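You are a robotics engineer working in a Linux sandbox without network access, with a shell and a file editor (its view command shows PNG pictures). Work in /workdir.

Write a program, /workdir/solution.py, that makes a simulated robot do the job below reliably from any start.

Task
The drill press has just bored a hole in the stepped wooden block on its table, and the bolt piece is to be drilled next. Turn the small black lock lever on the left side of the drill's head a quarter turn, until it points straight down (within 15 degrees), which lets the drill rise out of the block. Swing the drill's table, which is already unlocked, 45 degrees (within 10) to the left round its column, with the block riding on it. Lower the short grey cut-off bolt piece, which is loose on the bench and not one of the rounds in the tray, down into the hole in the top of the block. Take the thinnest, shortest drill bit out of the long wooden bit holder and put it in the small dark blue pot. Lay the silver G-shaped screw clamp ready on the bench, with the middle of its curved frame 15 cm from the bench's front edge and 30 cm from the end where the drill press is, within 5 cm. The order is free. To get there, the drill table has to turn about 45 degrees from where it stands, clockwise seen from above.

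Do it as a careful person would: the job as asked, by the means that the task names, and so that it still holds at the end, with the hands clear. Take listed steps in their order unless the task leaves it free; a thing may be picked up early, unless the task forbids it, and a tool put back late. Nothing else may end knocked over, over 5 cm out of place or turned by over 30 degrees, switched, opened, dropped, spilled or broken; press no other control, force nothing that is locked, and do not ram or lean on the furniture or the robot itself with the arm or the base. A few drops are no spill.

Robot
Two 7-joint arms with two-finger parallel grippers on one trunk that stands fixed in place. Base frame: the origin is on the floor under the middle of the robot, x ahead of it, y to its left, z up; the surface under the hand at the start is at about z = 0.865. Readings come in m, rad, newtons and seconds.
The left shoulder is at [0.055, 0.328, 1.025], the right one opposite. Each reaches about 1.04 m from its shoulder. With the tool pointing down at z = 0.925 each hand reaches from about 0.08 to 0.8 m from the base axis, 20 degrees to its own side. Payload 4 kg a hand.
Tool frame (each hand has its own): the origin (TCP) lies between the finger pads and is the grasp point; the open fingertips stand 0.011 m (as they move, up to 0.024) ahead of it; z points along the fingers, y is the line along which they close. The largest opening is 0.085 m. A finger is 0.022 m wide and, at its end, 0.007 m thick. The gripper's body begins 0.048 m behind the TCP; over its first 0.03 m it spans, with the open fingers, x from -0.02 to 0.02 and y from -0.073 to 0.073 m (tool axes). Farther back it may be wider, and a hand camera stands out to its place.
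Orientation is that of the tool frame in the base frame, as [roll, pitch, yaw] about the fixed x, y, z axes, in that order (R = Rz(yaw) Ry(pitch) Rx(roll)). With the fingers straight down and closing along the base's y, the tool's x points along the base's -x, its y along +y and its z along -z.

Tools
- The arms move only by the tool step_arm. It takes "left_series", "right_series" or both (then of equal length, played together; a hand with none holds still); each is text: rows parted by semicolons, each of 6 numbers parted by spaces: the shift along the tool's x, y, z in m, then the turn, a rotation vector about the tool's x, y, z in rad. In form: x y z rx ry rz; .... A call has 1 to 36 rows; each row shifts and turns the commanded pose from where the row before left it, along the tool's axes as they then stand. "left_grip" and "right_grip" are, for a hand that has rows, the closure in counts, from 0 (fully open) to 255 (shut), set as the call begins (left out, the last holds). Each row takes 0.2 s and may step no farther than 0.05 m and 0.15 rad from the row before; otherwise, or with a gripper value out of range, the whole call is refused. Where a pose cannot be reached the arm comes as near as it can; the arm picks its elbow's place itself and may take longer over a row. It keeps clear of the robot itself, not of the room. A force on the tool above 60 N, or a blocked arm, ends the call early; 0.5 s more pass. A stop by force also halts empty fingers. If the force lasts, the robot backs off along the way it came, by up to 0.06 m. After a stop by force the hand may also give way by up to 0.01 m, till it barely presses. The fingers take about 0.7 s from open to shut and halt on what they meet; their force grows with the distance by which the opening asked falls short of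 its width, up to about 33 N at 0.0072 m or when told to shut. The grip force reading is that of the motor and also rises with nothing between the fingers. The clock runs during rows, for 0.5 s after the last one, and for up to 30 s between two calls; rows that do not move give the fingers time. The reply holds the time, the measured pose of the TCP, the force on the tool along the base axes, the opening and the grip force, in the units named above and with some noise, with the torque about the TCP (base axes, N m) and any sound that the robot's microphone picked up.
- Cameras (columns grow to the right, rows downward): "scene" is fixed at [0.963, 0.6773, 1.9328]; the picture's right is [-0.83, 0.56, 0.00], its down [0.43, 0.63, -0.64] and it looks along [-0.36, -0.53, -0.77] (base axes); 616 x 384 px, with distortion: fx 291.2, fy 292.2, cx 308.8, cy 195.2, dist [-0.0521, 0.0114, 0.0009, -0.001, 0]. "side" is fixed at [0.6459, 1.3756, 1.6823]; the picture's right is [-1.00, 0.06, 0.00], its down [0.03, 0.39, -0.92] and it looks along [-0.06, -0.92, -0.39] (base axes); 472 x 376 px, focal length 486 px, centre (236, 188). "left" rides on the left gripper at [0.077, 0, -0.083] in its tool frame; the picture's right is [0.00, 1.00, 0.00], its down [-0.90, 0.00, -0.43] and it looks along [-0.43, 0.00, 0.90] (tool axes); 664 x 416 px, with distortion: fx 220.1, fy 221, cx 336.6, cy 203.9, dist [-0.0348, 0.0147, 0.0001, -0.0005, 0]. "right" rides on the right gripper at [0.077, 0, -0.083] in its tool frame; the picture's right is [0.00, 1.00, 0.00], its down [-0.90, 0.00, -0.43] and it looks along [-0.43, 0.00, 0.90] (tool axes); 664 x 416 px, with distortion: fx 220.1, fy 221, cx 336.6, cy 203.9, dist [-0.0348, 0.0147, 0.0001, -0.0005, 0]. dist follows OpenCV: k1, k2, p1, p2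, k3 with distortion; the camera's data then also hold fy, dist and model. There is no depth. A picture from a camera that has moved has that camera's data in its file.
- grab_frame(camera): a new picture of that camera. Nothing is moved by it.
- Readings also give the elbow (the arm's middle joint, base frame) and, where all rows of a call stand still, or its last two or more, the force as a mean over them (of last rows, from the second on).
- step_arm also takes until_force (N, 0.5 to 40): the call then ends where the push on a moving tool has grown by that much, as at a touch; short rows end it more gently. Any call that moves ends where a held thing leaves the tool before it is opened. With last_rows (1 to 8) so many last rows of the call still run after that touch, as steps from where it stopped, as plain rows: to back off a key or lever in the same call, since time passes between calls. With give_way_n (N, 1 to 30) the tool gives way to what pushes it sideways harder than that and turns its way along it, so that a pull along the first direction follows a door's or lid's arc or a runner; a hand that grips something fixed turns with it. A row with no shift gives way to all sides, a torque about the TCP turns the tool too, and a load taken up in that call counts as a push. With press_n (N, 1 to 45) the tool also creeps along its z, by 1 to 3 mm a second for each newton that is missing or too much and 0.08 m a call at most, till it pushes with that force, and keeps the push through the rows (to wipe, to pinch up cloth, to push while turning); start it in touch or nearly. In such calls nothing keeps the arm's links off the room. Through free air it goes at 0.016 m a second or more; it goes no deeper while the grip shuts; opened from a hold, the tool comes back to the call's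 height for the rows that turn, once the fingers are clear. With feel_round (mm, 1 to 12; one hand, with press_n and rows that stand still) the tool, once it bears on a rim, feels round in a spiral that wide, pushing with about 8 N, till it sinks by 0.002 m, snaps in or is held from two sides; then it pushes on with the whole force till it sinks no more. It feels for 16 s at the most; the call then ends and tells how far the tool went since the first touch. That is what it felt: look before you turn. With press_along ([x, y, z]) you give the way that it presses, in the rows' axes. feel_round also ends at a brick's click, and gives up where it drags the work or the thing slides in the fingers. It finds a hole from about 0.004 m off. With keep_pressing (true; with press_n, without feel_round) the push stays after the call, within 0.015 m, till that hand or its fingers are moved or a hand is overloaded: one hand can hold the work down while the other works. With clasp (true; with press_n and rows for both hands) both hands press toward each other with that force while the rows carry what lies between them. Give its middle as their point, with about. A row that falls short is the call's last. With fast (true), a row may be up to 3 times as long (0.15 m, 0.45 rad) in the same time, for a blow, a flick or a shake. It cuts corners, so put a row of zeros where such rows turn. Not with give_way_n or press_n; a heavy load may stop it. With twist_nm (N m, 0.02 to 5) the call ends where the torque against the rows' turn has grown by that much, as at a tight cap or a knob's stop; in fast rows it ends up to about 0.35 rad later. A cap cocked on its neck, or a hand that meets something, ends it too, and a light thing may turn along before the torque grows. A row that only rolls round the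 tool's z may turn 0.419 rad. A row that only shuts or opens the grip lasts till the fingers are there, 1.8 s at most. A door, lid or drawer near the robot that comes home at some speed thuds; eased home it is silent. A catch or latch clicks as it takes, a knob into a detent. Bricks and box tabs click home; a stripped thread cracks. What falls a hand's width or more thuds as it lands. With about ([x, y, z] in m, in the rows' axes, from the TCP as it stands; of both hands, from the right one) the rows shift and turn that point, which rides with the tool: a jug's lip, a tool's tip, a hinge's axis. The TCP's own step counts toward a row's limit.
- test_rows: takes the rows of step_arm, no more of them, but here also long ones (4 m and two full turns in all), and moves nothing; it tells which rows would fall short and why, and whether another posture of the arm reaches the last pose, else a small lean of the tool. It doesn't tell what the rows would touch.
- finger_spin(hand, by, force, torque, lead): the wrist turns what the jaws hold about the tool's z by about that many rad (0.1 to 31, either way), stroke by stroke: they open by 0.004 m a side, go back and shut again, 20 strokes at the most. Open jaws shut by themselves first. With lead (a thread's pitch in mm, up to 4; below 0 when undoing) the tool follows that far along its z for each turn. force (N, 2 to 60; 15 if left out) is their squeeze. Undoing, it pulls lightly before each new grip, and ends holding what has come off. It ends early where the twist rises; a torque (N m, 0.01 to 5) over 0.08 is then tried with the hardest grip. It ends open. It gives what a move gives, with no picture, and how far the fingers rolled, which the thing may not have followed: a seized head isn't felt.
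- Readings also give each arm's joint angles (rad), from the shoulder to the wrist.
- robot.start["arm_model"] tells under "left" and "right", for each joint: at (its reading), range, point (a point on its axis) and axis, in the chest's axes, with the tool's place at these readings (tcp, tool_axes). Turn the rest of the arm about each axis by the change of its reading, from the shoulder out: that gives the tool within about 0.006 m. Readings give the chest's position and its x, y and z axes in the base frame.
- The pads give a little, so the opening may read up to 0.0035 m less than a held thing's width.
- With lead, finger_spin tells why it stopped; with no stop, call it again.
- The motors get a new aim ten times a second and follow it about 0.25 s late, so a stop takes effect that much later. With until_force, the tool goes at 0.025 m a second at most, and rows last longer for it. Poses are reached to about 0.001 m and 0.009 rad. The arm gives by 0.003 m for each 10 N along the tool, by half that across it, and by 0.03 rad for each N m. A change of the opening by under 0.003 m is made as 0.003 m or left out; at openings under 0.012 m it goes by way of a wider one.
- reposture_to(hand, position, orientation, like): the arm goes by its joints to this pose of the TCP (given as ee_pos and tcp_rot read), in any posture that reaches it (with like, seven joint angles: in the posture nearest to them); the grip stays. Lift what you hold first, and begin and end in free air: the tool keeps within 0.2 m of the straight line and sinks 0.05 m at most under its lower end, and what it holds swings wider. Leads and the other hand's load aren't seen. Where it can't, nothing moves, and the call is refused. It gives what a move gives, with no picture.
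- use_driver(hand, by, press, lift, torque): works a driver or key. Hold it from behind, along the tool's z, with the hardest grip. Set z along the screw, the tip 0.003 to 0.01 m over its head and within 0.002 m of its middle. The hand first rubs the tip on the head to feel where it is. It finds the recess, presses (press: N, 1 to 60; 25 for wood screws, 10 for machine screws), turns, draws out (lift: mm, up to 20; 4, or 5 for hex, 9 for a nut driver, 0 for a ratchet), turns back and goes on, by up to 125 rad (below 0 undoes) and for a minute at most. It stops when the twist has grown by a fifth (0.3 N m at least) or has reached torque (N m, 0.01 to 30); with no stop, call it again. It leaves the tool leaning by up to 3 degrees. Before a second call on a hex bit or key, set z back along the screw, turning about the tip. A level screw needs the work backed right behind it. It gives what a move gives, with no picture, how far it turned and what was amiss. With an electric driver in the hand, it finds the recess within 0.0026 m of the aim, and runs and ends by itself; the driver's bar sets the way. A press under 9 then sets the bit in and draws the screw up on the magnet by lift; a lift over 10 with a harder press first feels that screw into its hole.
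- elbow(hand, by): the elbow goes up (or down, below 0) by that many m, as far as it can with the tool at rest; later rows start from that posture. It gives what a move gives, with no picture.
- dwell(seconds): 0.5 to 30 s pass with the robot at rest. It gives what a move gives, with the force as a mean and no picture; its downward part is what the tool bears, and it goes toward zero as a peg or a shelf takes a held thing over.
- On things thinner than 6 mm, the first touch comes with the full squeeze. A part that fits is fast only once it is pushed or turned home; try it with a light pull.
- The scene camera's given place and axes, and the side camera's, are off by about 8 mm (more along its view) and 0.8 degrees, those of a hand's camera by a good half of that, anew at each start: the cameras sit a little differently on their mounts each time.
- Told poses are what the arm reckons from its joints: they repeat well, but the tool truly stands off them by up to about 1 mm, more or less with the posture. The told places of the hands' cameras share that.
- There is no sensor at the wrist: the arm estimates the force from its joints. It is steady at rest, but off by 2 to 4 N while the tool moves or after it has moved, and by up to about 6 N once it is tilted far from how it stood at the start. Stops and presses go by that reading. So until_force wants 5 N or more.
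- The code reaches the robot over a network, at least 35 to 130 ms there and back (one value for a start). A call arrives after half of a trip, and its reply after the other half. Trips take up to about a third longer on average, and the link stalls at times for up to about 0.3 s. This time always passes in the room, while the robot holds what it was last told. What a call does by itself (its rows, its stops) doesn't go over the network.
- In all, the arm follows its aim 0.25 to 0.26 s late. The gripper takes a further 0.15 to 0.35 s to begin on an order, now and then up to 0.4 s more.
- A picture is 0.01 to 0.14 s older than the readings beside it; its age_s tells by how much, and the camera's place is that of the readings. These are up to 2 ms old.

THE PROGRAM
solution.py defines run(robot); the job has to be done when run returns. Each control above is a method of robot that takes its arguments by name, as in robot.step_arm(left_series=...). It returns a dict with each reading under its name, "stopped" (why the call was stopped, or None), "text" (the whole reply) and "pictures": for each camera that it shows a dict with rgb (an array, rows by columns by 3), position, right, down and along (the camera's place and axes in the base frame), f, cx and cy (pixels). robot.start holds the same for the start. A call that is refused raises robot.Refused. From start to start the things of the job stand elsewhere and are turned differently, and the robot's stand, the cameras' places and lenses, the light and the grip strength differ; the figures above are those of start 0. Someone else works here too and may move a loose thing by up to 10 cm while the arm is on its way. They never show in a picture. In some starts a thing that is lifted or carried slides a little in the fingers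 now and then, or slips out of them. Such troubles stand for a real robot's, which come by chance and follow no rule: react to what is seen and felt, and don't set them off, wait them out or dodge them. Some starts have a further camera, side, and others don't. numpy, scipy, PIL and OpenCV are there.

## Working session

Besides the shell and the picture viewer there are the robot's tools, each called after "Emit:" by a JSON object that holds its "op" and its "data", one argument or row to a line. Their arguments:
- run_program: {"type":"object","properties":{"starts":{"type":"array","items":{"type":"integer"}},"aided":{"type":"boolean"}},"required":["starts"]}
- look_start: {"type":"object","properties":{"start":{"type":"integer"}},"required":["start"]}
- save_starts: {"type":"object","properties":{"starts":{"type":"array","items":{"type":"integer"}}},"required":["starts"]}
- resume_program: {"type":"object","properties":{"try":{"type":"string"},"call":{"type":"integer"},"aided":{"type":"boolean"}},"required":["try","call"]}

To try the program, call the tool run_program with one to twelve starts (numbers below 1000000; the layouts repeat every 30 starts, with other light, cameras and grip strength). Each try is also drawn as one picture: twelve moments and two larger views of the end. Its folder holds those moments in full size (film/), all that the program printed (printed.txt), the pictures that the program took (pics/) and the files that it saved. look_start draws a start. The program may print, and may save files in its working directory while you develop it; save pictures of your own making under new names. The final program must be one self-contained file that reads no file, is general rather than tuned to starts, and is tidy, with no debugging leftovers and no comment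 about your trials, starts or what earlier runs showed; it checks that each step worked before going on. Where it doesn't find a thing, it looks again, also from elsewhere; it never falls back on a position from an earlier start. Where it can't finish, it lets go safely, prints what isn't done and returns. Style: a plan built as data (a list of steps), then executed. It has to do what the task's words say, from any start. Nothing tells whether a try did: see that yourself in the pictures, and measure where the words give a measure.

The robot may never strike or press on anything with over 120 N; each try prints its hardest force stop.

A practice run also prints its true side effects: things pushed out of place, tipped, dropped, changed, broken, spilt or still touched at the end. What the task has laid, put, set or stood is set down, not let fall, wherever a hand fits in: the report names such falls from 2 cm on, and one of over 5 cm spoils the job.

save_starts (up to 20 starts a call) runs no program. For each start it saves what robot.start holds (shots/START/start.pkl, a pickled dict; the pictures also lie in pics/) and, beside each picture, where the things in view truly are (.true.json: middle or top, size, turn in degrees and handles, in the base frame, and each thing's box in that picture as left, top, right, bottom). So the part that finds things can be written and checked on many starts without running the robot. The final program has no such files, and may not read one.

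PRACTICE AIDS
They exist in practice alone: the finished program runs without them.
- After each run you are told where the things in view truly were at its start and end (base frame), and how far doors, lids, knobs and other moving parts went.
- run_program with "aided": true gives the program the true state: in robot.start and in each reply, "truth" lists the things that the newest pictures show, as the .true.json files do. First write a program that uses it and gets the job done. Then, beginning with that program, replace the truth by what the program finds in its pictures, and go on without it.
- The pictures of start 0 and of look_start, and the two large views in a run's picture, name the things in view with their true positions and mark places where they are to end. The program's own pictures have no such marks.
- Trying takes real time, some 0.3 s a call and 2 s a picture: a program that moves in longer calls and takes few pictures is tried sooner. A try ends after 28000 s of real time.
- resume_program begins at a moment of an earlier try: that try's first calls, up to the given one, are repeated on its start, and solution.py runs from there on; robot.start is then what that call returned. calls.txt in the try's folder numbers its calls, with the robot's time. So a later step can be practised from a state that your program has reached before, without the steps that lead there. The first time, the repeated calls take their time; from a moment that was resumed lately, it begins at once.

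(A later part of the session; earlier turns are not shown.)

```bash
cd /workdir && cat p1_*.py
```

```text
# ---------------------------------------------------------------- arms

FULL_OPENING = 0.085
PACE = 0.035
CAMERA_PLACE = np.array([0.077, 0.0, -0.083])
CAMERA_TILT = 25.5
HAND_BALLS = np.array([  # x, y, z in tool axes, radius
    [0, 0, -0.080, 0.034], [0, 0, -0.112, 0.041], [0, 0, -0.150, 0.044], [0, 0, -0.195, 0.048],
    [0, 0, -0.250, 0.060], [0.086, 0.006, -0.098, 0.022], [0.086, -0.006, -0.098, 0.022],
    [0.062, 0.026, -0.152, 0.028], [0.062, -0.026, -0.152, 0.028],
    [-0.036, 0.010, -0.097, 0.021], [-0.036, -0.010, -0.097, 0.021],
    [-0.036, 0.010, -0.117, 0.021], [-0.036, -0.010, -0.117, 0.021]])
FINGER_BALLS, LINK_BALLS = 6, 10
DETOURS = ((0, 0, 0), (0.08, 0.02, 0), (0.18, 0.05, 0), (0, 0.12, 0), (0.08, 0.24, 0), (0, 0, 0.1))  # up, home, back


def fingertip_reach(opening):
    """How far the fingertips stand ahead of the TCP."""
    return 0.024 - 0.013 * (opening / FULL_OPENING) ** 2


def hand_balls(opening):
    """Balls that cover the hand, those of the fingers first."""
    half, tip = opening / 2, fingertip_reach(opening)
    finger = np.array([[0, half + 0.003, tip - 0.010, 0.011], [0, half + 0.005, tip - 0.028, 0.012],
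                       [0, half + 0.016, tip - 0.050, 0.019], [0, 0.044 + 0.25 * half, -0.064, 0.022]])
    both = np.stack([finger, finger * [1, -1, 1, 1]], 1).reshape(-1, 4)
    return np.vstack([both, HAND_BALLS])


class Chain:
    """Kinematics of one arm, for many postures at a time."""

    def __init__(self, start, hand):
        model = start["arm_model"][hand]
        origin, axes = np.array(start["chest position"]), np.array(start["chest axes"])
        self.at = np.array(model["at"])
        self.low, self.high = np.array(model["range"]).T
        self.points = origin + np.array(model["point"] + [model["tcp"]]) @ axes
        self.axes = unit(np.array(model["axis"]) @ axes)
        self.tool = Rotation.from_matrix((np.array(model["tool_axes"]) @ axes).T).as_matrix()
        self.cross = np.array([np.cross(axis, -np.eye(3)) for axis in self.axes])
        lengths = norm(np.diff(self.points, axis=0))
        self.arm_length, self.hand_length = lengths[1:5].sum(), lengths[5:].sum()

    def slack(self, place, axes):
        """How much farther the wrist could be from the shoulder than it is in this pose."""
        return self.arm_length - norm(place - self.hand_length * axes[..., 2] - self.points[1])

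    def forward(self, q):
        """Points on the joints' axes and the TCP, the joints' axes, and the tool's axes."""
        change = np.atleast_2d(q) - self.at
        rotation = np.tile(np.eye(3), (len(change), 1, 1))
        points, axes = [np.tile(self.points[0], (len(change), 1))], []
        for i, cross in enumerate(self.cross):
            angle = change[:, i, None, None]
            axes.append(rotation @ self.axes[i])
            rotation = rotation @ (np.eye(3) + np.sin(angle) * cross + (1 - np.cos(angle)) * (cross @ cross))
            points.append(points[-1] + rotation @ (self.points[i + 1] - self.points[i]))
        return np.stack(points, 1), np.stack(axes, 1), rotation @ self.tool

    def solve(self, place, axes, q, rounds):
        """Least-norm inverse kinematics from the postures q; also gives what is left to go."""
        for done in range(rounds + 1):
            points, joint_axes, tool = self.forward(q)
            swing = Rotation.from_matrix(axes @ np.swapaxes(tool, 1, 2)).as_rotvec()
            error = np.hstack([place - points[:, 7], 0.3 * swing])
            if done == rounds:
                return q, norm(error)
            rates = np.concatenate([np.cross(joint_axes, points[:, 7:] - points[:, :7]), 0.3 * joint_axes], 2)
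            damping = (2e-5 + 0.1 * norm(error) ** 2)[:, None, None] * np.eye(6)
            step = rates @ np.linalg.solve(np.swapaxes(rates, 1, 2) @ rates + damping, error[..., None])
            q = np.clip(q + step[..., 0], self.low + 0.04, self.high - 0.04)

    def follow(self, q, place, axes, steps):
        """Postures along straight tool paths from q to these poses, and whether they get there."""
        points, _, tool = self.forward(q)
        swing = turn_between(tool, axes)
        path, reached = [], np.ones(len(q), bool)
        for part in np.linspace(0, 1, steps + 1)[1:]:
            q, left = self.solve(points[:, 7] + part * (place - points[:, 7]), tool @ turn(part * swing), q, 4)
            reached &= (left < 0.001) & (np.delete(np.minimum(q - self.low, self.high - q), 3, 1).min(1) > 0.06)
            path.append(q)
        return np.stack(path, 1), reached

    def balls(self, q, opening):
        """Centres and radii of balls that cover the hand and the moving links."""
        points, axes, tool = self.forward(q)
        hand = hand_balls(opening)
        shoulder, elbow, wrist = points[:, 1], points[:, 3], points[:, 5]
        links = [(wrist + side * 0.025 * axes[:, 5], 0.058) for side in (-1, 1)]
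        links += [(wrist + part * (elbow - wrist), 0.065) for part in (0.25, 0.5, 0.75)]
        links += [(elbow + side * 0.025 * axes[:, 3], 0.07) for side in (-1, 1)]
        links += [(elbow + part * (shoulder - elbow), 0.07) for part in (0.2, 0.4, 0.6)]
        centres = points[:, 7:] + hand[:, :3] @ np.swapaxes(tool, 1, 2)
        return (np.concatenate([centres, np.stack([c for c, _ in links], 1)], 1),
                np.r_[hand[:, 3], [r for _, r in links]])


@dataclass
class Way:
    """One way to do a move: a first pose, further poses joined by straight lines, and a cost."""
    poses: list
    cost: float = 0.0
    note: object = None


@dataclass(eq=False)
class Hold:
    """How a thing sits in the fingers. Its foot and the balls that cover it are given in the tool's axes.

    The thing stands as it should when the hand has this pitch. Each of the grasps that give this
    hold is the foot's place and the hand's azimuth in the thing's own frame, the hand's tilt, and a cost.
    The pace is the longest row by which the thing may be carried.
    """
    name: str
    width: float
    foot: np.ndarray
    pitch: float
    balls: np.ndarray
    grasps: list
    cost: float = 0.0
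    pace: float = PACE

    opening = property(lambda self: self.width + 0.022)  # of the fingers, as they come to take the thing
    can_stand = property(lambda self: self.pitch >= 0)  # whether the hand stays over the thing's foot when it stands

    def pose(self, point, azimuth, tilt=0.0):
        """The tool's pose that has the thing's foot at this point."""
        axes = aim(azimuth, self.pitch + tilt)
        return point - axes @ self.foot, axes


@dataclass
class Limits:
    """The fingers' opening along a way, what they and their load may touch, what they hold, the least gap,
    the poses that the arm should be able to go on to, and whether the other arm is out of the way by then."""
    opening: float = None
    touch: tuple = ()
    hold: Hold = None
    margin: float = 0.004
    onward: tuple = ()
    alone: bool = False


class Arm:
    """One arm: plans postures that keep clear of the room's solids, and carries them out."""

    def __init__(self, cell, hand):
        self.cell, self.hand = cell, hand
        self.chain = Chain(cell.robot.start, hand)
        self.side = 1.0 if hand == "left" else -1.0
        self.shoulder = self.chain.points[1]
        self.hold = None
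        self.random = np.random.default_rng(0)
        self.mount = Mount()

    def read(self, name):
        return np.array(self.cell.reading[f"{self.hand}_{name}"], float)

    q = property(lambda self: self.read("joint angles"))
    place = property(lambda self: self.read("ee_pos"))
    axes = property(lambda self: Rotation.from_euler("xyz", self.read("tcp_rot")).as_matrix())
    opening = property(lambda self: float(self.read("grip_width")))
    other = property(lambda self: self.cell.arms[HANDS[self.hand == "left"]])
    foot = property(lambda self: self.place + self.axes @ self.hold.foot)
    has_slipped = property(lambda self: self.hold is not None and self.opening < self.hold.width / 2)

    def clearance(self, q, limits=Limits()):
        """Least gap between the arm in these postures and the room or the other arm."""
        shape, q = q.shape[:-1], q.reshape(-1, 7)
        hold = limits.hold or self.hold
        load = hold.balls if hold else np.zeros((0, 4))
        centres, radii = self.chain.balls(q, self.opening if limits.opening is None else limits.opening)
        points, _, tool = self.chain.forward(q)
        centres = np.concatenate([points[:, 7:] + load[:, :3] @ np.swapaxes(tool, 1, 2), centres], 1)
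        radii = np.r_[load[:, 3], radii]
        parts = {name: slice(len(load) + FINGER_BALLS, None) for name in limits.touch}
        parts.update({"tools": slice(-LINK_BALLS, None), self.hand: slice(2 - LINK_BALLS)})
        gap = np.full(len(q), 0.1)
        for name, solids in self.cell.room.items():
            part = parts.get(name, slice(None))
            for solid in solids:
                gap = np.minimum(gap, (solid.distance(centres[:, part]) - radii[part]).min(1))
        for centre, radius in () if limits.alone else self.other.body():
            gap = np.minimum(gap, (norm(centres - centre) - radii).min(1) - radius - 0.02)
        return gap.reshape(shape)

    def body(self):
        centres, radii = self.chain.balls(self.q, self.opening)
        return list(zip(centres[0], radii))

    def strain(self, path):
        """Cost of paths for nearing the joints' ends, a straight wrist or a twisted arm."""
        room = np.minimum(path - self.chain.low, self.chain.high - path)
        room[..., 3] = np.minimum(3 * (path[..., 3] - self.chain.low[3]), 2 * (self.chain.high[3] - path[..., 3]))
        cost = 4 * np.maximum(0.4 - room, 0).sum(-1) + np.maximum(0.25 - np.abs(path[..., 5]), 0)
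        cost += 0.08 * (path[..., [0, 2, 4, 6]] ** 2).sum(-1)
        return cost.max(1) + 0.3 * np.abs(np.diff(path, axis=1, prepend=path[:, :1])).max((1, 2))

    def seeds(self, places):
        """Random elbow-up postures that face these places."""
        q = np.array([0, 0.5, 0, 1.6, 0, 0.4, 0]) + self.random.normal(size=(len(places), 7)) * [
            0.4, 0.3, 0.7, 0.2, 0.9, 0.8, 1.0]
        q[:, 0] += np.radians(bearing(places - self.shoulder)) * self.chain.axes[0, 2]
        return np.clip(q, self.chain.low + 0.1, self.chain.high - 0.1)

    def trace(self, q, courses):
        """Postures along straight lines from each of q through its own list of poses, and whether they get there."""
        path, good = np.broadcast_to(q, (len(courses), 7))[:, None], np.ones(len(courses), bool)
        for poses in zip(*courses):
            places, axes = map(np.array, zip(*poses))
            points, _, tool = self.chain.forward(path[:, -1])
            swings = norm(turn_between(tool, axes))
            length = max(norm(places - points[:, 7]).max() / 0.025, swings.max() / 0.12)
            leg, reached = self.chain.follow(path[:, -1], places, axes, int(min(length, 22)) + 1)
            path, good = np.concatenate([path, leg], 1), good & reached & (swings < 2.7)
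        return path, good

    def price(self, q, ways, limits):
        """What it costs to go each way from its own first posture; infinite where it can't be done."""
        path, good = self.trace(q, [way.poses[1:] for way in ways])
        gap = np.full(len(ways), -1.0)
        if good.any():
            gap[good] = self.clearance(path[good], limits).min(1)
        cost = self.strain(path) + 60 * np.maximum(0.025 - gap, 0) + [way.cost for way in ways]
        good = gap > limits.margin
        if limits.onward and good.any():
            ahead, gets_there = self.trace(path[good, -1], [limits.onward] * good.sum())
            cost[good] += np.where(gets_there, 0.3 * self.strain(ahead), 4)
        return np.where(good, cost, np.inf)

    def rate(self, ways, limits):
        """For each way that this arm can go, in whatever posture, its cost, itself and its first posture."""
        tries = int(np.clip(400 // len(ways), 6, 40))
        places, axes = (np.repeat(part, tries, 0) for part in zip(*(way.poses[0] for way in ways)))
        q = self.seeds(places)
        q[::tries] = self.q
        q, left = self.chain.solve(places, axes, q, 25)
        which, q = np.flatnonzero(left < 0.001) // tries, q[left < 0.001]
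        if not len(q):
            return []
        cost = self.price(q, [ways[k] for k in which], limits) + 0.25 * np.abs(q - self.q).max(1)
        best = {}
        for i in np.argsort(cost)[:np.isfinite(cost).sum()]:
            best.setdefault(which[i], (float(cost[i]), ways[which[i]], q[i]))
        return list(best.values())

    def rank(self, ways, limits):
        """The few best ways, rated."""
        ways = [way for way in ways if all(self.chain.slack(*pose) > 0 for pose in way.poses)]
        ways, best = sorted(ways, key=lambda way: way.cost), []
        for first in range(0, len(ways), 50):
            if best and best[0][0] < ways[first].cost + 0.6:
                break
            best = sorted(best + self.rate(ways[first:first + 50], limits), key=lambda rated: rated[0])[:6]
        return best

    def detours(self, pose):
        """The pose itself, then poses above it, nearer to the shoulder and back along the fingers."""
        place, axes = pose
        home = unit(at_height(self.shoulder - place, 0))
        return [(place + up * UP + back * home - out * axes[:, 2], axes) for up, back, out in DETOURS]

    def keeps_clear(self, path, margin):
        """Whether paths keep this gap, or near their ends as much of it as they can; also gives their gaps."""
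        gap = self.clearance(path)
        tcp = self.chain.forward(path.reshape(-1, 7))[0][:, 7].reshape(len(path), -1, 3)
        ramps = [gap[:, [end]] + 0.2 * norm(tcp - tcp[:, [end]]) - 0.003 for end in (0, -1)]
        return (gap >= np.minimum(margin, np.minimum(*ramps))).all(1), gap

    def trip(self, ways, limits, detours):
        """The cheapest clear course of straight lines from here into one of the ways: its cost, poses and way."""
        trips = [([leave, enter, way.poses[0]], way) for way in ways for leave, enter in
                 product(self.detours((self.place, self.axes))[:detours], self.detours(way.poses[0])[:detours])]
        lead, good = self.trace(self.q, [course for course, _ in trips])
        trips, lead = [trip for trip, reached in zip(trips, good) if reached], lead[good]
        if not trips:
            return np.inf, None, None
        clear, gap = self.keeps_clear(lead, 0.012)
        length = [norm(np.diff([self.place] + [place for place, _ in course], axis=0)).sum() for course, _ in trips]
        cost = self.price(lead[:, -1], [way for _, way in trips], limits) + 0.3 * self.strain(lead)
        cost += np.array(length) + 40 * np.maximum(np.minimum(gap[:, [0, -1]].min(1), 0.04) - gap.min(1), 0)
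        cost[~clear] = np.inf
        return cost.min(), *trips[cost.argmin()]

    def swing_is_clear(self, first, second):
        """Whether the joints can run straight from one posture to another."""
        parts = np.linspace(0, 1, int(np.abs(second - first).max() / 0.05) + 3)[:, None]
        path = first + parts * (second - first)
        tcp = self.chain.forward(path)[0][:, 7]
        return (norm(tcp - tcp[0] - parts * (tcp[-1] - tcp[0])).max() < 0.16
                and tcp[:, 2].min() > min(tcp[0, 2], tcp[-1, 2]) - 0.035 and self.keeps_clear(path[None], 0.07)[0][0])

    def route(self, goal):
        """Postures that lead from here to the goal by clear swings of the joints, or none."""
        here = self.q
        if self.swing_is_clear(here, goal):
            return [goal]
        parts = self.random.uniform(size=(1200, 1))
        spread = self.random.normal(size=(1200, 7)) * self.random.uniform(0.1, 0.7, (1200, 1))
        stops = np.clip(here + parts * (goal - here) + spread, self.chain.low + 0.2, self.chain.high - 0.2)
        nodes = np.vstack([here, goal, stops[self.clearance(stops) > 0.085][:100]])
        lengths = norm(nodes[:, None] - nodes) + 0.8
        checked = set()
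        for _ in range(400):
            before = dijkstra(lengths, indices=1, return_predecessors=True)[1]
            if before[0] < 0:
                break
            chain = [0]
            while chain[-1] != 1:
                chain.append(before[chain[-1]])
            for a, b in zip(chain, chain[1:]):
                if (a, b) not in checked and not self.swing_is_clear(nodes[a], nodes[b]):
                    lengths[a, b] = lengths[b, a] = 0
                    break
                checked.add((a, b))
            else:
                return list(nodes[chain[1:]])
        return []

    def swing(self, posture):
        """Go to a posture by the joints; False if the robot refuses."""
        points, _, tool = self.chain.forward(posture)
        orientation = Rotation.from_matrix(tool[0]).as_euler("xyz")
        try:
            reply = self.cell.call("reposture_to", hand=self.hand, position=points[0, 7].tolist(),
                                   orientation=orientation.tolist(), like=posture.tolist())
        except self.cell.robot.Refused:
            return False
        if reply["stopped"]:
            raise Trouble(f"the {self.hand} arm was stopped: {reply['stopped']}")
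        return True

    def reposture(self, ways, limits):
        """Draw back into free air, and there swing the joints to a posture that suits one of the ways."""
        exits = self.detours((self.place, self.axes))
        path, good = self.trace(self.q, [[pose] for pose in exits])
        clear, gap = self.keeps_clear(path, 0.012)
        self.glide(exits[np.where(good & clear, gap[:, -1], -1).argmax()], contact=True)
        entries = [Way([pose, *way.poses], way.cost) for way in ways for pose in self.detours(way.poses[0])[1:]]
        postures = [(cost - 30 * self.clearance(q[None])[0], q) for cost, _, q in self.rank(entries, limits)]
        for _, posture in sorted(postures, key=lambda pair: pair[0])[:3]:
            stops = self.route(posture)
            if stops and all(self.swing(stop) for stop in stops):
                return

    def reach(self, ways, limits):
        """Go to the first pose of the best of these ways that can be got to, and give that way."""
        for leeway in (6.0 if self.hold else 2.5, 6.0, 30.0, 30.0):
            ranked = self.rank(ways, limits)
            if not ranked:
                continue
            best = [way for _, way, _ in ranked]
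            for detours, extra in ((1, 1.2), (len(DETOURS), leeway)):
                cost, course, way = self.trip(best, limits, detours)
                if cost < ranked[0][0] + extra:
                    with suppress(NoWay):
                        for pose in course:
                            if pose is course[-1] or norm(pose[0] - self.place) > 0.004:
                                self.glide(pose)
                        return way
                    break
            else:
                self.reposture(best, limits)
        raise NoWay(f"the {self.hand} arm finds no clear way")

    def step(self, rows, opening=None, **options):
        options[f"{self.hand}_series"] = ";".join(" ".join(f"{v:.5f}" for v in row) for row in rows)
        if opening is not None:
            options[f"{self.hand}_grip"] = int(round(255 * np.clip(1 - opening / FULL_OPENING, 0, 1)))
        return self.cell.call("step_arm", **options)

    def glide(self, *poses, pace=PACE, contact=False, **options):
        """Move the tool in straight lines through the poses, by at most pace in a row; True if nothing stopped it.

        Unless contact is expected, falling short of the last pose is trouble.
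        """
        place, axes, rows = self.place, self.axes, []
        pace = min(pace, self.hold.pace) if self.hold else pace
        for goal, goal_axes in poses:
            swing = turn_between(axes, goal_axes)
            count = int(max(norm(goal - place) / pace, norm(swing) / min(0.13, 5 * pace))) + 1
            rows += [np.r_[(goal - place) @ axes @ turn(swing * k / count), swing] / count for k in range(count)]
            place, axes = goal, goal_axes
        for first in range(0, len(rows), 36):
            stopped = self.step(rows[first:first + 36], **options)["stopped"]
            if stopped:
                break
        if self.hold and "left the tool" in (stopped or ""):
            return self.glide(poses[-1], pace=pace, contact=contact, **options)
        if not contact and (norm(self.place - place) > 0.012 or norm(turn_between(self.axes, axes)) > 0.08):
            raise Trouble(f"the {self.hand} arm was stopped: {stopped}") if stopped else NoWay("a pose is out of reach")
        return not stopped

    def shift(self, by, **options):
        return self.glide((self.place + by, self.axes), contact=True, **options)

    def feel(self, pose, force, pace=0.004):
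        """Move slowly to a pose, or till something is touched; gives how far the tool still is from it."""
        self.glide(pose, pace=pace, contact=True, until_force=force)
        return norm(self.place - pose[0])

    def grip(self, opening):
        """Set the fingers' opening, and give the opening that they come to."""
        if abs(self.opening - opening) > 0.002 or not opening:
            self.step([np.zeros(6)], opening)
        return self.opening

    def look(self):
        """A new picture from this hand's camera."""
        self.cell.call("dwell", seconds=0.5)
        picture = self.cell.call("grab_frame", camera=self.hand)["pictures"][self.hand]
        shot = Shot(picture, self.mount, (self.place, self.axes), self.opening, self.other.body())
        self.mount.add(shot)
        return shot

    def observe(self, ways):
        self.reach(ways, VIEWING)
        if not self.hold:
            self.grip(FULL_OPENING)
        return self.look()


VIEWING = Limits(FULL_OPENING, margin=0.02)


def vantages(target, distance, azimuth, pitch, leeway=1.0):
    """Ways to get a hand's camera to see the target from about this distance, along about this direction."""
    ways = []
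    for scale, aside, steeper in product((1, 0.85, 1.2, 1.45), both_ways(15, 35, 60), (0, -12, 12, 25)):
        sight = azimuth + leeway * aside, pitch + leeway * steeper
        axes = aim(sight[0], sight[1] - CAMERA_TILT + 6)
        camera = target - scale * distance * aim(*sight)[:, 2]
        cost = 4 * abs(scale - 1) + abs(aside) / 30 + abs(steeper) / 14
        ways.append(Way([(camera - axes @ CAMERA_PLACE, axes)], cost))
    return ways
```

```bash
cd /workdir && cat p2_*.py; sed -n '/^HOLDS\|^def holds\|^def rod_hold\|Hold(/,$p' p5_things.py | head -80; cat dev.py; cat lg.sh
```

```text
class Cell:
    """The robot, its newest readings, and the solids that its arms keep clear of."""

    def __init__(self, robot):
        self.robot = robot
        self.reading = robot.start
        self.arms = {hand: Arm(self, hand) for hand in HANDS}
        self.parked = set()
        self.room = {hand: [rod(Frame(at_height(arm.chain.points[0], 0)), 0.06, 0, arm.shoulder[2] + 0.06)]
                     for hand, arm in self.arms.items()}
        trunk = Frame(np.zeros(3))
        self.room["mast"] = [rod(trunk.moved((-0.02, 0, 0)), 0.045, 0, 1.8),
                             Solid(trunk, (-0.13, -0.13, 1.56), (0.16, 0.13, 1.85))]

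    def call(self, control, **arguments):
        reply = getattr(self.robot, control)(**arguments)
        if "t" in reply:
            self.reading = reply
        for arm in self.arms.values():
            if arm.has_slipped:
                raise Trouble(f"the {arm.hold.name} slipped out of the fingers")
        return reply

    def park(self, arm):
        """Get an arm out to its own side, clear of the bench and of the other arm's work."""
        if arm not in self.parked:
            poses = [(arm.shoulder + out * heading(arm.side * swing) + 0.15 * UP, aim(arm.side * azimuth, pitch))
                     for out, swing, azimuth, pitch in product((0.45, 0.55), (45, 55), (-10, 20, 50), (45, 70))]
            arm.reach([Way([pose]) for pose in poses], Limits(margin=0.03))
            self.parked.add(arm)

    def use(self, arm):
        """Make room for an arm to work."""
        self.park(arm.other)
        self.parked.discard(arm)
        return arm

    def cheapest(self, plans):
        """The arm and the key of the plan that suit each other best, or None.

        A plan lists pairs of ways and limits. While an arm holds something, the other one is not asked.
        """
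        best, least = None, np.inf
        arms = sorted(self.arms.values(), key=lambda arm: arm in self.parked)
        arms = [arm for arm in arms if arm.hold] or arms
        for (key, plan), arm in product(plans.items(), arms):
            cost = 0.6 * (arm in self.parked)
            for ways, limits in plan:
                may_win = any(cost + way.cost < least for way in ways)
                ranked = arm.rank(ways, replace(limits, alone=True)) if may_win else []
                cost += ranked[0][0] if ranked else np.inf
            if cost < least:
                best, least = (arm, key), cost
        return best

    def choose(self, *plan):
        """Make room for the arm that suits a plan best, and give it."""
        best = self.cheapest({None: plan})
        if not best:
            raise NoWay("neither arm finds a clear way")
        return self.use(best[0])

    def observe(self, *views):
        """A picture from each view that can be got to, by one hand if it can do them all."""
        best = self.cheapest({None: [(ways, VIEWING) for ways in views]})
        shots = []
        for ways in views:
            with suppress(NoWay):
                shots.append((self.use(best[0]) if best else self.choose((ways, VIEWING))).observe(ways))
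        if not shots:
            raise NoWay("neither hand gets to a place to look from")
        return shots
    return Hold(name, 2 * radius, foot, pitch, rod_balls(radius, length, foot, pitch), grasps, cost)


def fallen_hold(name, radius, length, skews, shifts, pinch, pitch, cost, pace=PACE):
    """The hold on a lying rod that the fingertips' lower corners pinch this far from its nearer end, the foot.

    Lowering the wrist raises the rod toward upright. Where room is short, the fingers may come down askew or to one
    side; they turn the rod and draw it over as they shut.
    """
    corner = np.array([0.011 if pitch >= 90 else -0.011, 0, fingertip_reach(2 * radius)])
    foot = corner + (radius * UP - pinch * heading(0)) @ aim(0, pitch)
    grasps = [((length / 2 - pinch) * heading(end) + about_up(end + skew) @ (pinch, aside, radius),
               end + skew + 180, 90, abs(skew) / 15 + (aside / 0.006) ** 2)
              for end, skew, aside in product((0, 180), both_ways(*skews), both_ways(*shifts))]
    return Hold(name, 2 * radius, foot, pitch - 90, rod_balls(radius, length, foot, pitch - 90), grasps, cost, pace)


def clamp_hold(point, width, azimuth, pitch, cost):
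    """The hold across the clamp's frame at this point, with the hand leaning along it."""
    axes = aim(azimuth, pitch)
    place = np.array([*point, 0.004 + 0.011 * np.cos(np.radians(pitch))]) - 0.023 * axes[:, 2]
    outline = np.vstack([stroke(CLAMP_BOW, 0.015, 0.025), stroke(CLAMP_SCREW, 0.015, 0.025)])
    balls = np.c_[(outline - place) @ axes, np.full(len(outline), 0.012)]
    return Hold("clamp", width, -place @ axes, pitch, balls, [(np.zeros(3), azimuth, 0, 0)], cost + (90 - pitch) / 40)


HOLDS = {  # as in KINDS
    "bolt": [[upright_hold("bolt", BOLT_RADIUS, BOLT_LENGTH, (-0.0082, 0, 0.0221), 0.0118, *choice)
              for choice in ((50, 0), (40, 0.8), (62, 0.8), (76, 1.6))],
             [fallen_hold("bolt", BOLT_RADIUS, BOLT_LENGTH, (20, 40), (), *choice)
              for choice in ((0.031, 90, 0), (0.03, 97, 0.5), (0.01, 75, 0.5), (0.012, 60, 0.5), (0.0135, 46, 1))]],
    "bit": [[upright_hold("bit", BIT_RADIUS, BIT_LENGTH, (-0.006, 0, 0.019), 0.052, *choice)
             for choice in ((42, 0), (30, 0.5), (20, 1))],
            [fallen_hold("bit", BIT_RADIUS, BIT_LENGTH, (10, 20, 35, 50), (0.007, 0.015), 0.031, pitch, 0, 0.006)
             for pitch in (54, 46, 38)]],
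    "clamp": [[clamp_hold(point, width, along + flip, pitch, cost)
               for point, width, along, cost in (((0.037, -0.02), 0.025, 90, 0), ((0.037, 0.005), 0.025, 90, 1),
                                                 ((0.037, 0.025), 0.025, 90, 2), ((-0.002, -0.071), 0.019, 0, 4))
               for pitch in (90, 75, 60) for flip in (0, 180)]]}
import json,pickle,sys,time,os,traceback
import numpy as np
import dv
from dv import *
np.set_printoptions(precision=4,suppress=True,linewidth=200)
def patch(robot):
    if 'arm_model' not in robot.start: robot.start['arm_model']=pickle.load(open('/workdir/shots/0/start.pkl','rb'))['arm_model']
CN=[0,0]; LOGF=['log.txt']
def LOG(*a):
    with open(LOGF[0],'a') as f: print('[%d %.0fs]'%(CN[0],CN[1]),*a,file=f)
def wrapf(owner,name,fmt):
    f=getattr(owner,name) if not isinstance(owner,dict) else owner[name]
    def g(*a,**k):
        t=time.process_time(); r=f(*a,**k)
        try:
            m=fmt(r,*a,**k)
            if m: LOG('  '+name,m,'cpu%.1f'%(time.process_time()-t))
        except Exception as e: LOG('logerr',name,repr(e))
        return r
    if isinstance(owner,dict): owner[name]=g
    else: setattr(owner,name,g)
NAMES=dict(bolt='cut-off bolt piece',pot='dip pot',clamp='rusty screw clamp',bit='3 mm drill bit',block='holding block bore',holder='3 mm drill bit',head='quill lock lever',table='drill table',drill='drill table')
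WATCH={'cut-off bolt piece':'bolt','dip pot':'pot','rusty screw clamp':'clamp','3 mm drill bit':'bit','holding block bore':'block'}
LAST={}; TRACK=[False]
def watch(c,r):
    if 'truth' in r: c.truth={t['name']:t for t in r['truth']}
    for t in r.get('truth',()):
        n=WATCH.get(t['name'])
        if not n: continue
        p=np.array(t.get('centre',t.get('top'))); held=next((a for a in c.arms.values() if a.hold and a.hold.name==n),None)
        if held: LOG('  HELD',n,(((p-held.place)@held.axes)*1000).round(0),'vs foot',((p-held.foot)*1000).round(0),'tilt',t.get('tilt'),'yaw',t.get('yaw'),'w %.4f'%held.opening,'T',held.read('torque').round(2) if n=='clamp' else '')
        elif n in LAST and norm(p-LAST[n])>0.005: LOG('  MOVED',n,LAST[n],'->',p,'tilt',t.get('tilt'),'yaw',t.get('yaw'))
        LAST[n]=p
class Spy:
    def __init__(s,robot): s.robot=robot; s.start=robot.start; s.Refused=robot.Refused; s.cell=None
    def __getattr__(s,control):
        def f(**a):
            c=s.cell; CN[0]+=1
            try: r=getattr(s.robot,control)(**a)
            except s.Refused as e: LOG('REFUSED',control,str(e)[:150]); raise
            if 't' in r: CN[1]=r['t']; c.reading=r
            watch(c,r)
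            if control in('step_arm','reposture_to'):
                h='left' if 'left_series' in a or a.get('hand')=='left' else 'right'; arm=c.arms[h]
                ex={k:v for k,v in r.items() if not k.startswith(('left_','right_','chest')) and 'allow a turn' not in k and k not in('t','stopped','text','pictures','truth','arm_model','stops so far')}
                LOG(control[:4],h[0],arm.place.round(4),'F',arm.read('force').round(1),'w %.4f f%.0f'%(arm.opening,arm.read('finger_force')),{k:v for k,v in a.items() if k not in('left_series','right_series','hand','position','like','orientation','press_along')} or '',r['stopped'] or '',ex or '')
                if TRACK[0] and arm.hold: CN[0]+=1; watch(c,s.robot.grab_frame(camera=h))
            return r
        return f
_init=Cell.__init__
def init(self,robot):
    spy=Spy(robot); spy.cell=self; _init(self,spy)
Cell.__init__=init
def vs(job,name,f):
    t=(getattr(job.cell,'truth',None) or {}).get(NAMES[name])
    if not t: return ''
    if name=='head': return 'true pivot %s now %s'%(t['pivot'],t['now'])
    if name in('table','drill'): return 'err %s now %s'%(((f.origin-t['pivot'])[:2]*1000).round(1),t['now'])
    p=np.array(t.get('centre',t.get('top'))); return 'err %s true %s yaw %s tilt %s'%(((f.origin-p)[:2]*1000).round(1),p,t.get('yaw'),t.get('tilt'))
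def azp(ax): return 'az %.0f p %.0f'%(bearing(np.cross(UP,ax[:,1])),np.degrees(np.arctan2(-ax[2,2],ax[2,0])))
wrapf(Scene,'note',lambda r,j,n,f:'%s %s %.1f %s %s'%(n,f.origin,f.yaw,'FALLEN' if f.fallen else '',vs(j,n,f)))
wrapf(Scene,'sightings',lambda r,j,n,sh,m,re:'%s n=%d '%(n,len(sh))+' '.join('%.2f@%s%s'%(a,b.origin.round(3),'F'*b.fallen) for a,b in r[:3]))
wrapf(Arm,'reach',lambda r,a,w,l:'%s %d ways %s cost %.1f q %s'%(a.hand[0],len(w),azp(r.poses[-1][1]),r.cost,a.q.round(1)))
wrapf(Arm,'reposture',lambda r,a,w,l:'REPOSTURE '+a.hand)
wrapf(Job,'best_hold',lambda r,j,n,*a:'%s %s'%(n,r and (r[0].hand,r[1].pitch,round(r[1].cost,1))))
wrapf(Scene,'see_head',lambda r,j:'lever %s up %s'%(j.lever_angle,j.drill_is_up))
wrapf(dv.__dict__,'collar_height',lambda r,*a:'%.3f'%r)
wrapf(dv.__dict__,'likeness',lambda r,*a:'%.2f'%r)
for _n in('is_over_pot','shows_bit','shows_bolt'): wrapf(dv.__dict__,_n,lambda r,*a:str(r))
wrapf(Kind,'recheck',lambda r,*a:'ok' if r else 'FAILED')
wrapf(dv.__dict__,'fit',lambda r,sh,f,sp,solids=(),pattern=(),screens=():'%.2f d=%s %.1f'%(r[0],((r[1].origin-f.origin)*1000).round(1),r[1].yaw-f.yaw) if sys._getframe(3).f_code.co_name!='candidates' else None)
_look=Arm.look
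def look(self):
    s=_look(self); c=self.cell; fr=sys._getframe(1)
    tag=[]
    while fr and fr.f_code.co_name not in('run','do'): tag.append(fr.f_code.co_name); fr=fr.f_back
    tag='/'.join(t for t in tag[::-1] if t not in('g','observe','<listcomp>','execute','know'))
    pic=dict(rgb=s.rgb.astype(np.uint8),position=s.told_place,right=s.told_axes[:,0],down=s.told_axes[:,1],along=s.told_axes[:,2],f=s.focal[0],fy=s.focal[1],cx=s.centre[0],cy=s.centre[1],dist=s.lens)
    with open('shots.pkl','ab') as f: pickle.dump((self.hand,pic,self.place,self.axes,self.opening,s.blockers,getattr(c,'truth',None),'%d %s'%(CN[0],tag),self.mount.error.copy()),f)
    LOG('look',tag); return s
Arm.look=look
_plan=dv.plan
def logged_plan(job):
    steps=_plan(job)
    for s in steps:
        def do(f=s.do,n=s.name):
            LOG('=====',n)
            try: f()
            except Trouble as e: LOG('TROUBLE',e); raise
            except Exception: LOG('CRASH',traceback.format_exc()); raise
        s.do=do
    rec=job.recover
    def recover():
        try: rec()
        except Exception: LOG('RECOVER FAILED',traceback.format_exc()); raise
    job.recover=recover
    return steps
dv.plan=logged_plan

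# ---- practice only: let a held thing fall at chosen places, to test the recovery
DROPS={}
def next_drops():
    import fcntl
    try:
        with open('/workdir/drops.json','r+') as f:
            fcntl.flock(f,fcntl.LOCK_EX); q=json.load(f); d=q.pop(0) if q else {}; f.seek(0); f.truncate(); json.dump(q,f)
    except FileNotFoundError: d={}
    DROPS.clear(); DROPS.update(d); LOG('DROPS',d); return d
_pick=Job.pick
def pick(job,name,later):
    arm=_pick(job,name,later)
    if DROPS.get(name):
        ref,x,y,z,*lean=DROPS[name].pop(0); p=job.at[ref].to_base((x,y,z)); LOG('DROPPING',name,ref,p,lean)
        if lean:
            Rl=turn(np.radians(25)*heading(lean[0]+90)); ps=[Rl@aim(az,arm.hold.pitch) for az in range(-30,31,10)]; ps=[(p-a@arm.hold.foot,a) for a in ps]
            w=arm.reach([Way([raised(q,0.04),q]) for q in ps],Limits(0.016,('bench','clutter','holder'),arm.hold)); arm.glide(w.poses[1],pace=0.005)
            arm.step([np.zeros(6)]*3,0.016); arm.step([np.r_[0,0,-0.02,0,0,0]]*3); arm.step([np.zeros(6)]*5,0)
        arm.reach([Way([arm.hold.pose(p,az,t)]) for az in range(0,360,15) for t in((0,) if arm.hold.can_stand else (90,))],Limits(0.03,(),arm.hold))
        arm.step([np.zeros(6)]*3,0.03); arm.step([np.zeros(6)]*5,0)
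    return arm
Job.pick=pick
def run(robot,only=None):
    d=next_drops(); job=Job(robot); steps=dv.plan(job)
    if d:
        for s in steps: s.tries+=sum(len(v) for k,v in d.items() if k!='only')
    if d.get('only'): steps=[s for s in steps if s.name.split()[0] in d['only']]
    u=execute(steps,job.recover); import resource; LOG('rss',resource.getrusage(resource.RUSAGE_SELF).ru_maxrss//1024,'cpu',time.process_time()); print('undone',u)
#!/bin/sh
for d in runs/$1*; do echo $d; sed -n '/DROPPING\|slipped/,$p' $d/log.txt | grep -E "=====|TROUBLE|CRASH|DROPPING|MOVED (bolt|bit)|sightings b|note b[oi].*err|likeness|recheck FAIL|best_hold" | sed -E 's/ cpu[0-9.]+//; s/\[ /[/g; s/ +/ /g; s/^\[([0-9]+) [0-9]+s\]/\1/; s/note (b[a-z]+) \[[^]]*\]/note/; s/sightings b[a-z]+/S/; s/ 0\.865\]/]/g' | cut -c1-130; done
```

```bash
cd /workdir && awk -F'[][ ]' '$2>=328 && $2<=352' runs/073_start234/log.txt | cut -c1-210 | head -70
```

```text
[328 783s]   HELD bolt [-6.  0. 21.] vs foot [ 8. -8. 11.] tilt 43 yaw -127.0 w 0.0092 T 
[328 783s] step r [ 0.6568 -0.1387  1.0846] F [-0.2  0.4 -0.9] w 0.0092 f33   
[328 783s]   reach r 24 ways az -45 p 7 cost 0.0 q [-2.1 -0.9 -1.8  1.  -0.3  1.3 -0.9] cpu0.4
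[329 784s]   HELD bolt [-6.  0. 22.] vs foot [ 8. -8. 11.] tilt 43 yaw -127.0 w 0.0092 T 
[330 784s]   HELD bolt [-6.  0. 22.] vs foot [ 8. -8. 11.] tilt 43 yaw -127.0 w 0.0092 T 
[330 784s] look insert_bolt/hook_bolt
[330 784s]   fit 0.77 d=[-1.4  0.6  0. ] -0.9 cpu0.1
[330 784s]   note block [ 0.6825 -0.1654  1.033 ] -45.5  err [0.5 0.6] true [ 0.682 -0.166  1.009] yaw -135.0 tilt None cpu0.0
[331 787s]   HELD bolt [-7. -0. 21.] vs foot [ 3. -3. 14.] tilt 18 yaw -125.0 w 0.0092 T 
[331 787s] step r [ 0.6793 -0.1626  1.0715] F [-1.   0.  -0.2] w 0.0092 f33   
[332 789s]   HELD bolt [-7.  0. 22.] vs foot [ 4. -4. 14.] tilt 18 yaw -125.0 w 0.0092 T 
[332 789s] step r [ 0.6791 -0.1628  1.0635] F [ 1.5  0.3 -0.1] w 0.0092 f33 {'until_force': 6} stopped in row 7 (right hand): the force on the tool changed by as much as was asked; the commanded pose now lies o
[333 797s]   HELD bolt [-6. -0. 21.] vs foot [ 4. -3. 15.] tilt 17 yaw -125.0 w 0.0092 T 
[333 797s] step r [ 0.6759 -0.1584  1.0606] F [ 0.3  0.1 -0.8] w 0.0092 f32 {'until_force': 12}  
[334 804s]   HELD bolt [-7. -0. 21.] vs foot [ 1. -1. 15.] tilt 8 yaw -124.0 w 0.0092 T 
[334 804s] step r [ 0.6747 -0.1567  1.0581] F [ 1.3 -0.7  2.2] w 0.0092 f33 {'until_force': 12}  
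[335 812s]   HELD bolt [-6. -1. 21.] vs foot [ 0.  0. 16.] tilt 0 yaw -124.0 w 0.0092 T 
[335 812s] step r [ 0.6751 -0.1572  1.0478] F [0.9 0.  0.7] w 0.0092 f33 {'until_force': 12}  
[336 813s]   HELD bolt [-6. -1. 21.] vs foot [ 1.  0. 16.] tilt 1 yaw -124.0 w 0.0092 T 
[336 813s] step r [ 0.6751 -0.1572  1.0479] F [ 0.  -0.1  0.5] w 0.0092 f33 {'until_force': 12}  
[336 813s]   note block [ 0.6893 -0.1714  1.033 ] -45.5  err [-0.7 -0.4] true [ 0.69  -0.171  1.009] yaw -134.0 tilt None cpu0.0
[337 814s]   HELD bolt [-6. -1. 21.] vs foot [ 1.  0. 16.] tilt 1 yaw -124.0 w 0.0092 T 
[337 814s]   MOVED block [ 0.69  -0.171  1.009] -> [ 0.685 -0.167  1.009] tilt None yaw -136.0
[337 814s] step r [ 0.6701 -0.1522  1.048 ] F [ 1.2 -1.6 -0.9] w 0.0092 f32 {'until_force': 12}  
[337 814s]   note block [ 0.6843 -0.1664  1.033 ] -44.5  err [-0.7  0.6] true [ 0.685 -0.167  1.009] yaw -136.0 tilt None cpu0.0
[337 814s]   note bolt [ 0.6843 -0.1664  1.009 ] -44.5  err [-0.7 -0.4] true [ 0.685 -0.166  1.039] yaw -124.0 tilt 1 cpu0.0
[338 816s]   MOVED bolt [ 0.685 -0.166  1.039] -> [ 0.685 -0.166  1.023] tilt 0 yaw -126.0
[338 816s] step r [ 0.6701 -0.1522  1.048 ] F [ 1.2 -1.4 -0.8] w 0.0232 f0 {'right_grip': 185}  
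[339 817s] step r [ 0.67   -0.1521  1.0941] F [ 0.2 -0.9 -2.1] w 0.0232 f0   
[340 819s] step r [ 0.67   -0.152   1.0936] F [ 0.2 -0.9 -2. ] w 0.0232 f0   
[340 819s]   reposture REPOSTURE right cpu1.1
[341 822s] step r [ 0.67   -0.152   1.0936] F [ 0.1 -0.9 -2.1] w 0.0232 f0   
[341 822s]   reposture REPOSTURE right cpu1.3
[342 826s] step r [ 0.67   -0.152   1.0936] F [ 0.  -0.7 -2. ] w 0.0232 f0   
[342 826s]   reposture REPOSTURE right cpu1.4
[343 829s] step r [ 0.67   -0.152   1.0936] F [ 0.  -1.  -1.9] w 0.0232 f0   
[343 829s]   reposture REPOSTURE right cpu1.1
[344 832s] step r [ 0.67   -0.152   1.0936] F [ 0.1 -1.  -2. ] w 0.0232 f0   
[344 832s]   reposture REPOSTURE right cpu1.3
[345 836s] step r [ 0.67   -0.152   1.0936] F [ 0.  -0.7 -2.1] w 0.0232 f0   
[345 836s]   reposture REPOSTURE right cpu1.3
[346 839s] step r [ 0.67   -0.152   1.0936] F [ 0.2 -0.9 -2.1] w 0.0232 f0   
[346 839s]   reposture REPOSTURE right cpu1.3
[347 842s] step r [ 0.67   -0.152   1.0936] F [ 0.1 -0.9 -2. ] w 0.0232 f0   
[347 842s]   reposture REPOSTURE right cpu1.3
[347 842s] TROUBLE neither hand gets to a place to look from
[347 842s] ===== have the bolt within reach
[348 846s] step r [ 0.67   -0.152   1.0936] F [ 0.3 -0.8 -2. ] w 0.0232 f0   
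[348 846s]   reposture REPOSTURE right cpu1.7
[349 850s] step r [ 0.67   -0.152   1.0936] F [ 0.4 -0.9 -1.9] w 0.0232 f0   
[349 850s]   reposture REPOSTURE right cpu1.5
[350 854s] step r [ 0.67   -0.152   1.0936] F [ 0.4 -0.8 -2. ] w 0.0232 f0   
[350 854s]   reposture REPOSTURE right cpu1.6
[351 858s] step r [ 0.67   -0.152   1.0936] F [ 0.1 -0.8 -2.1] w 0.0232 f0   
[351 858s]   reposture REPOSTURE right cpu1.3
[352 861s] step r [ 0.67   -0.152   1.0936] F [ 0.4 -1.  -2.1] w 0.0232 f0   
[352 861s]   reposture REPOSTURE right cpu1.1
```

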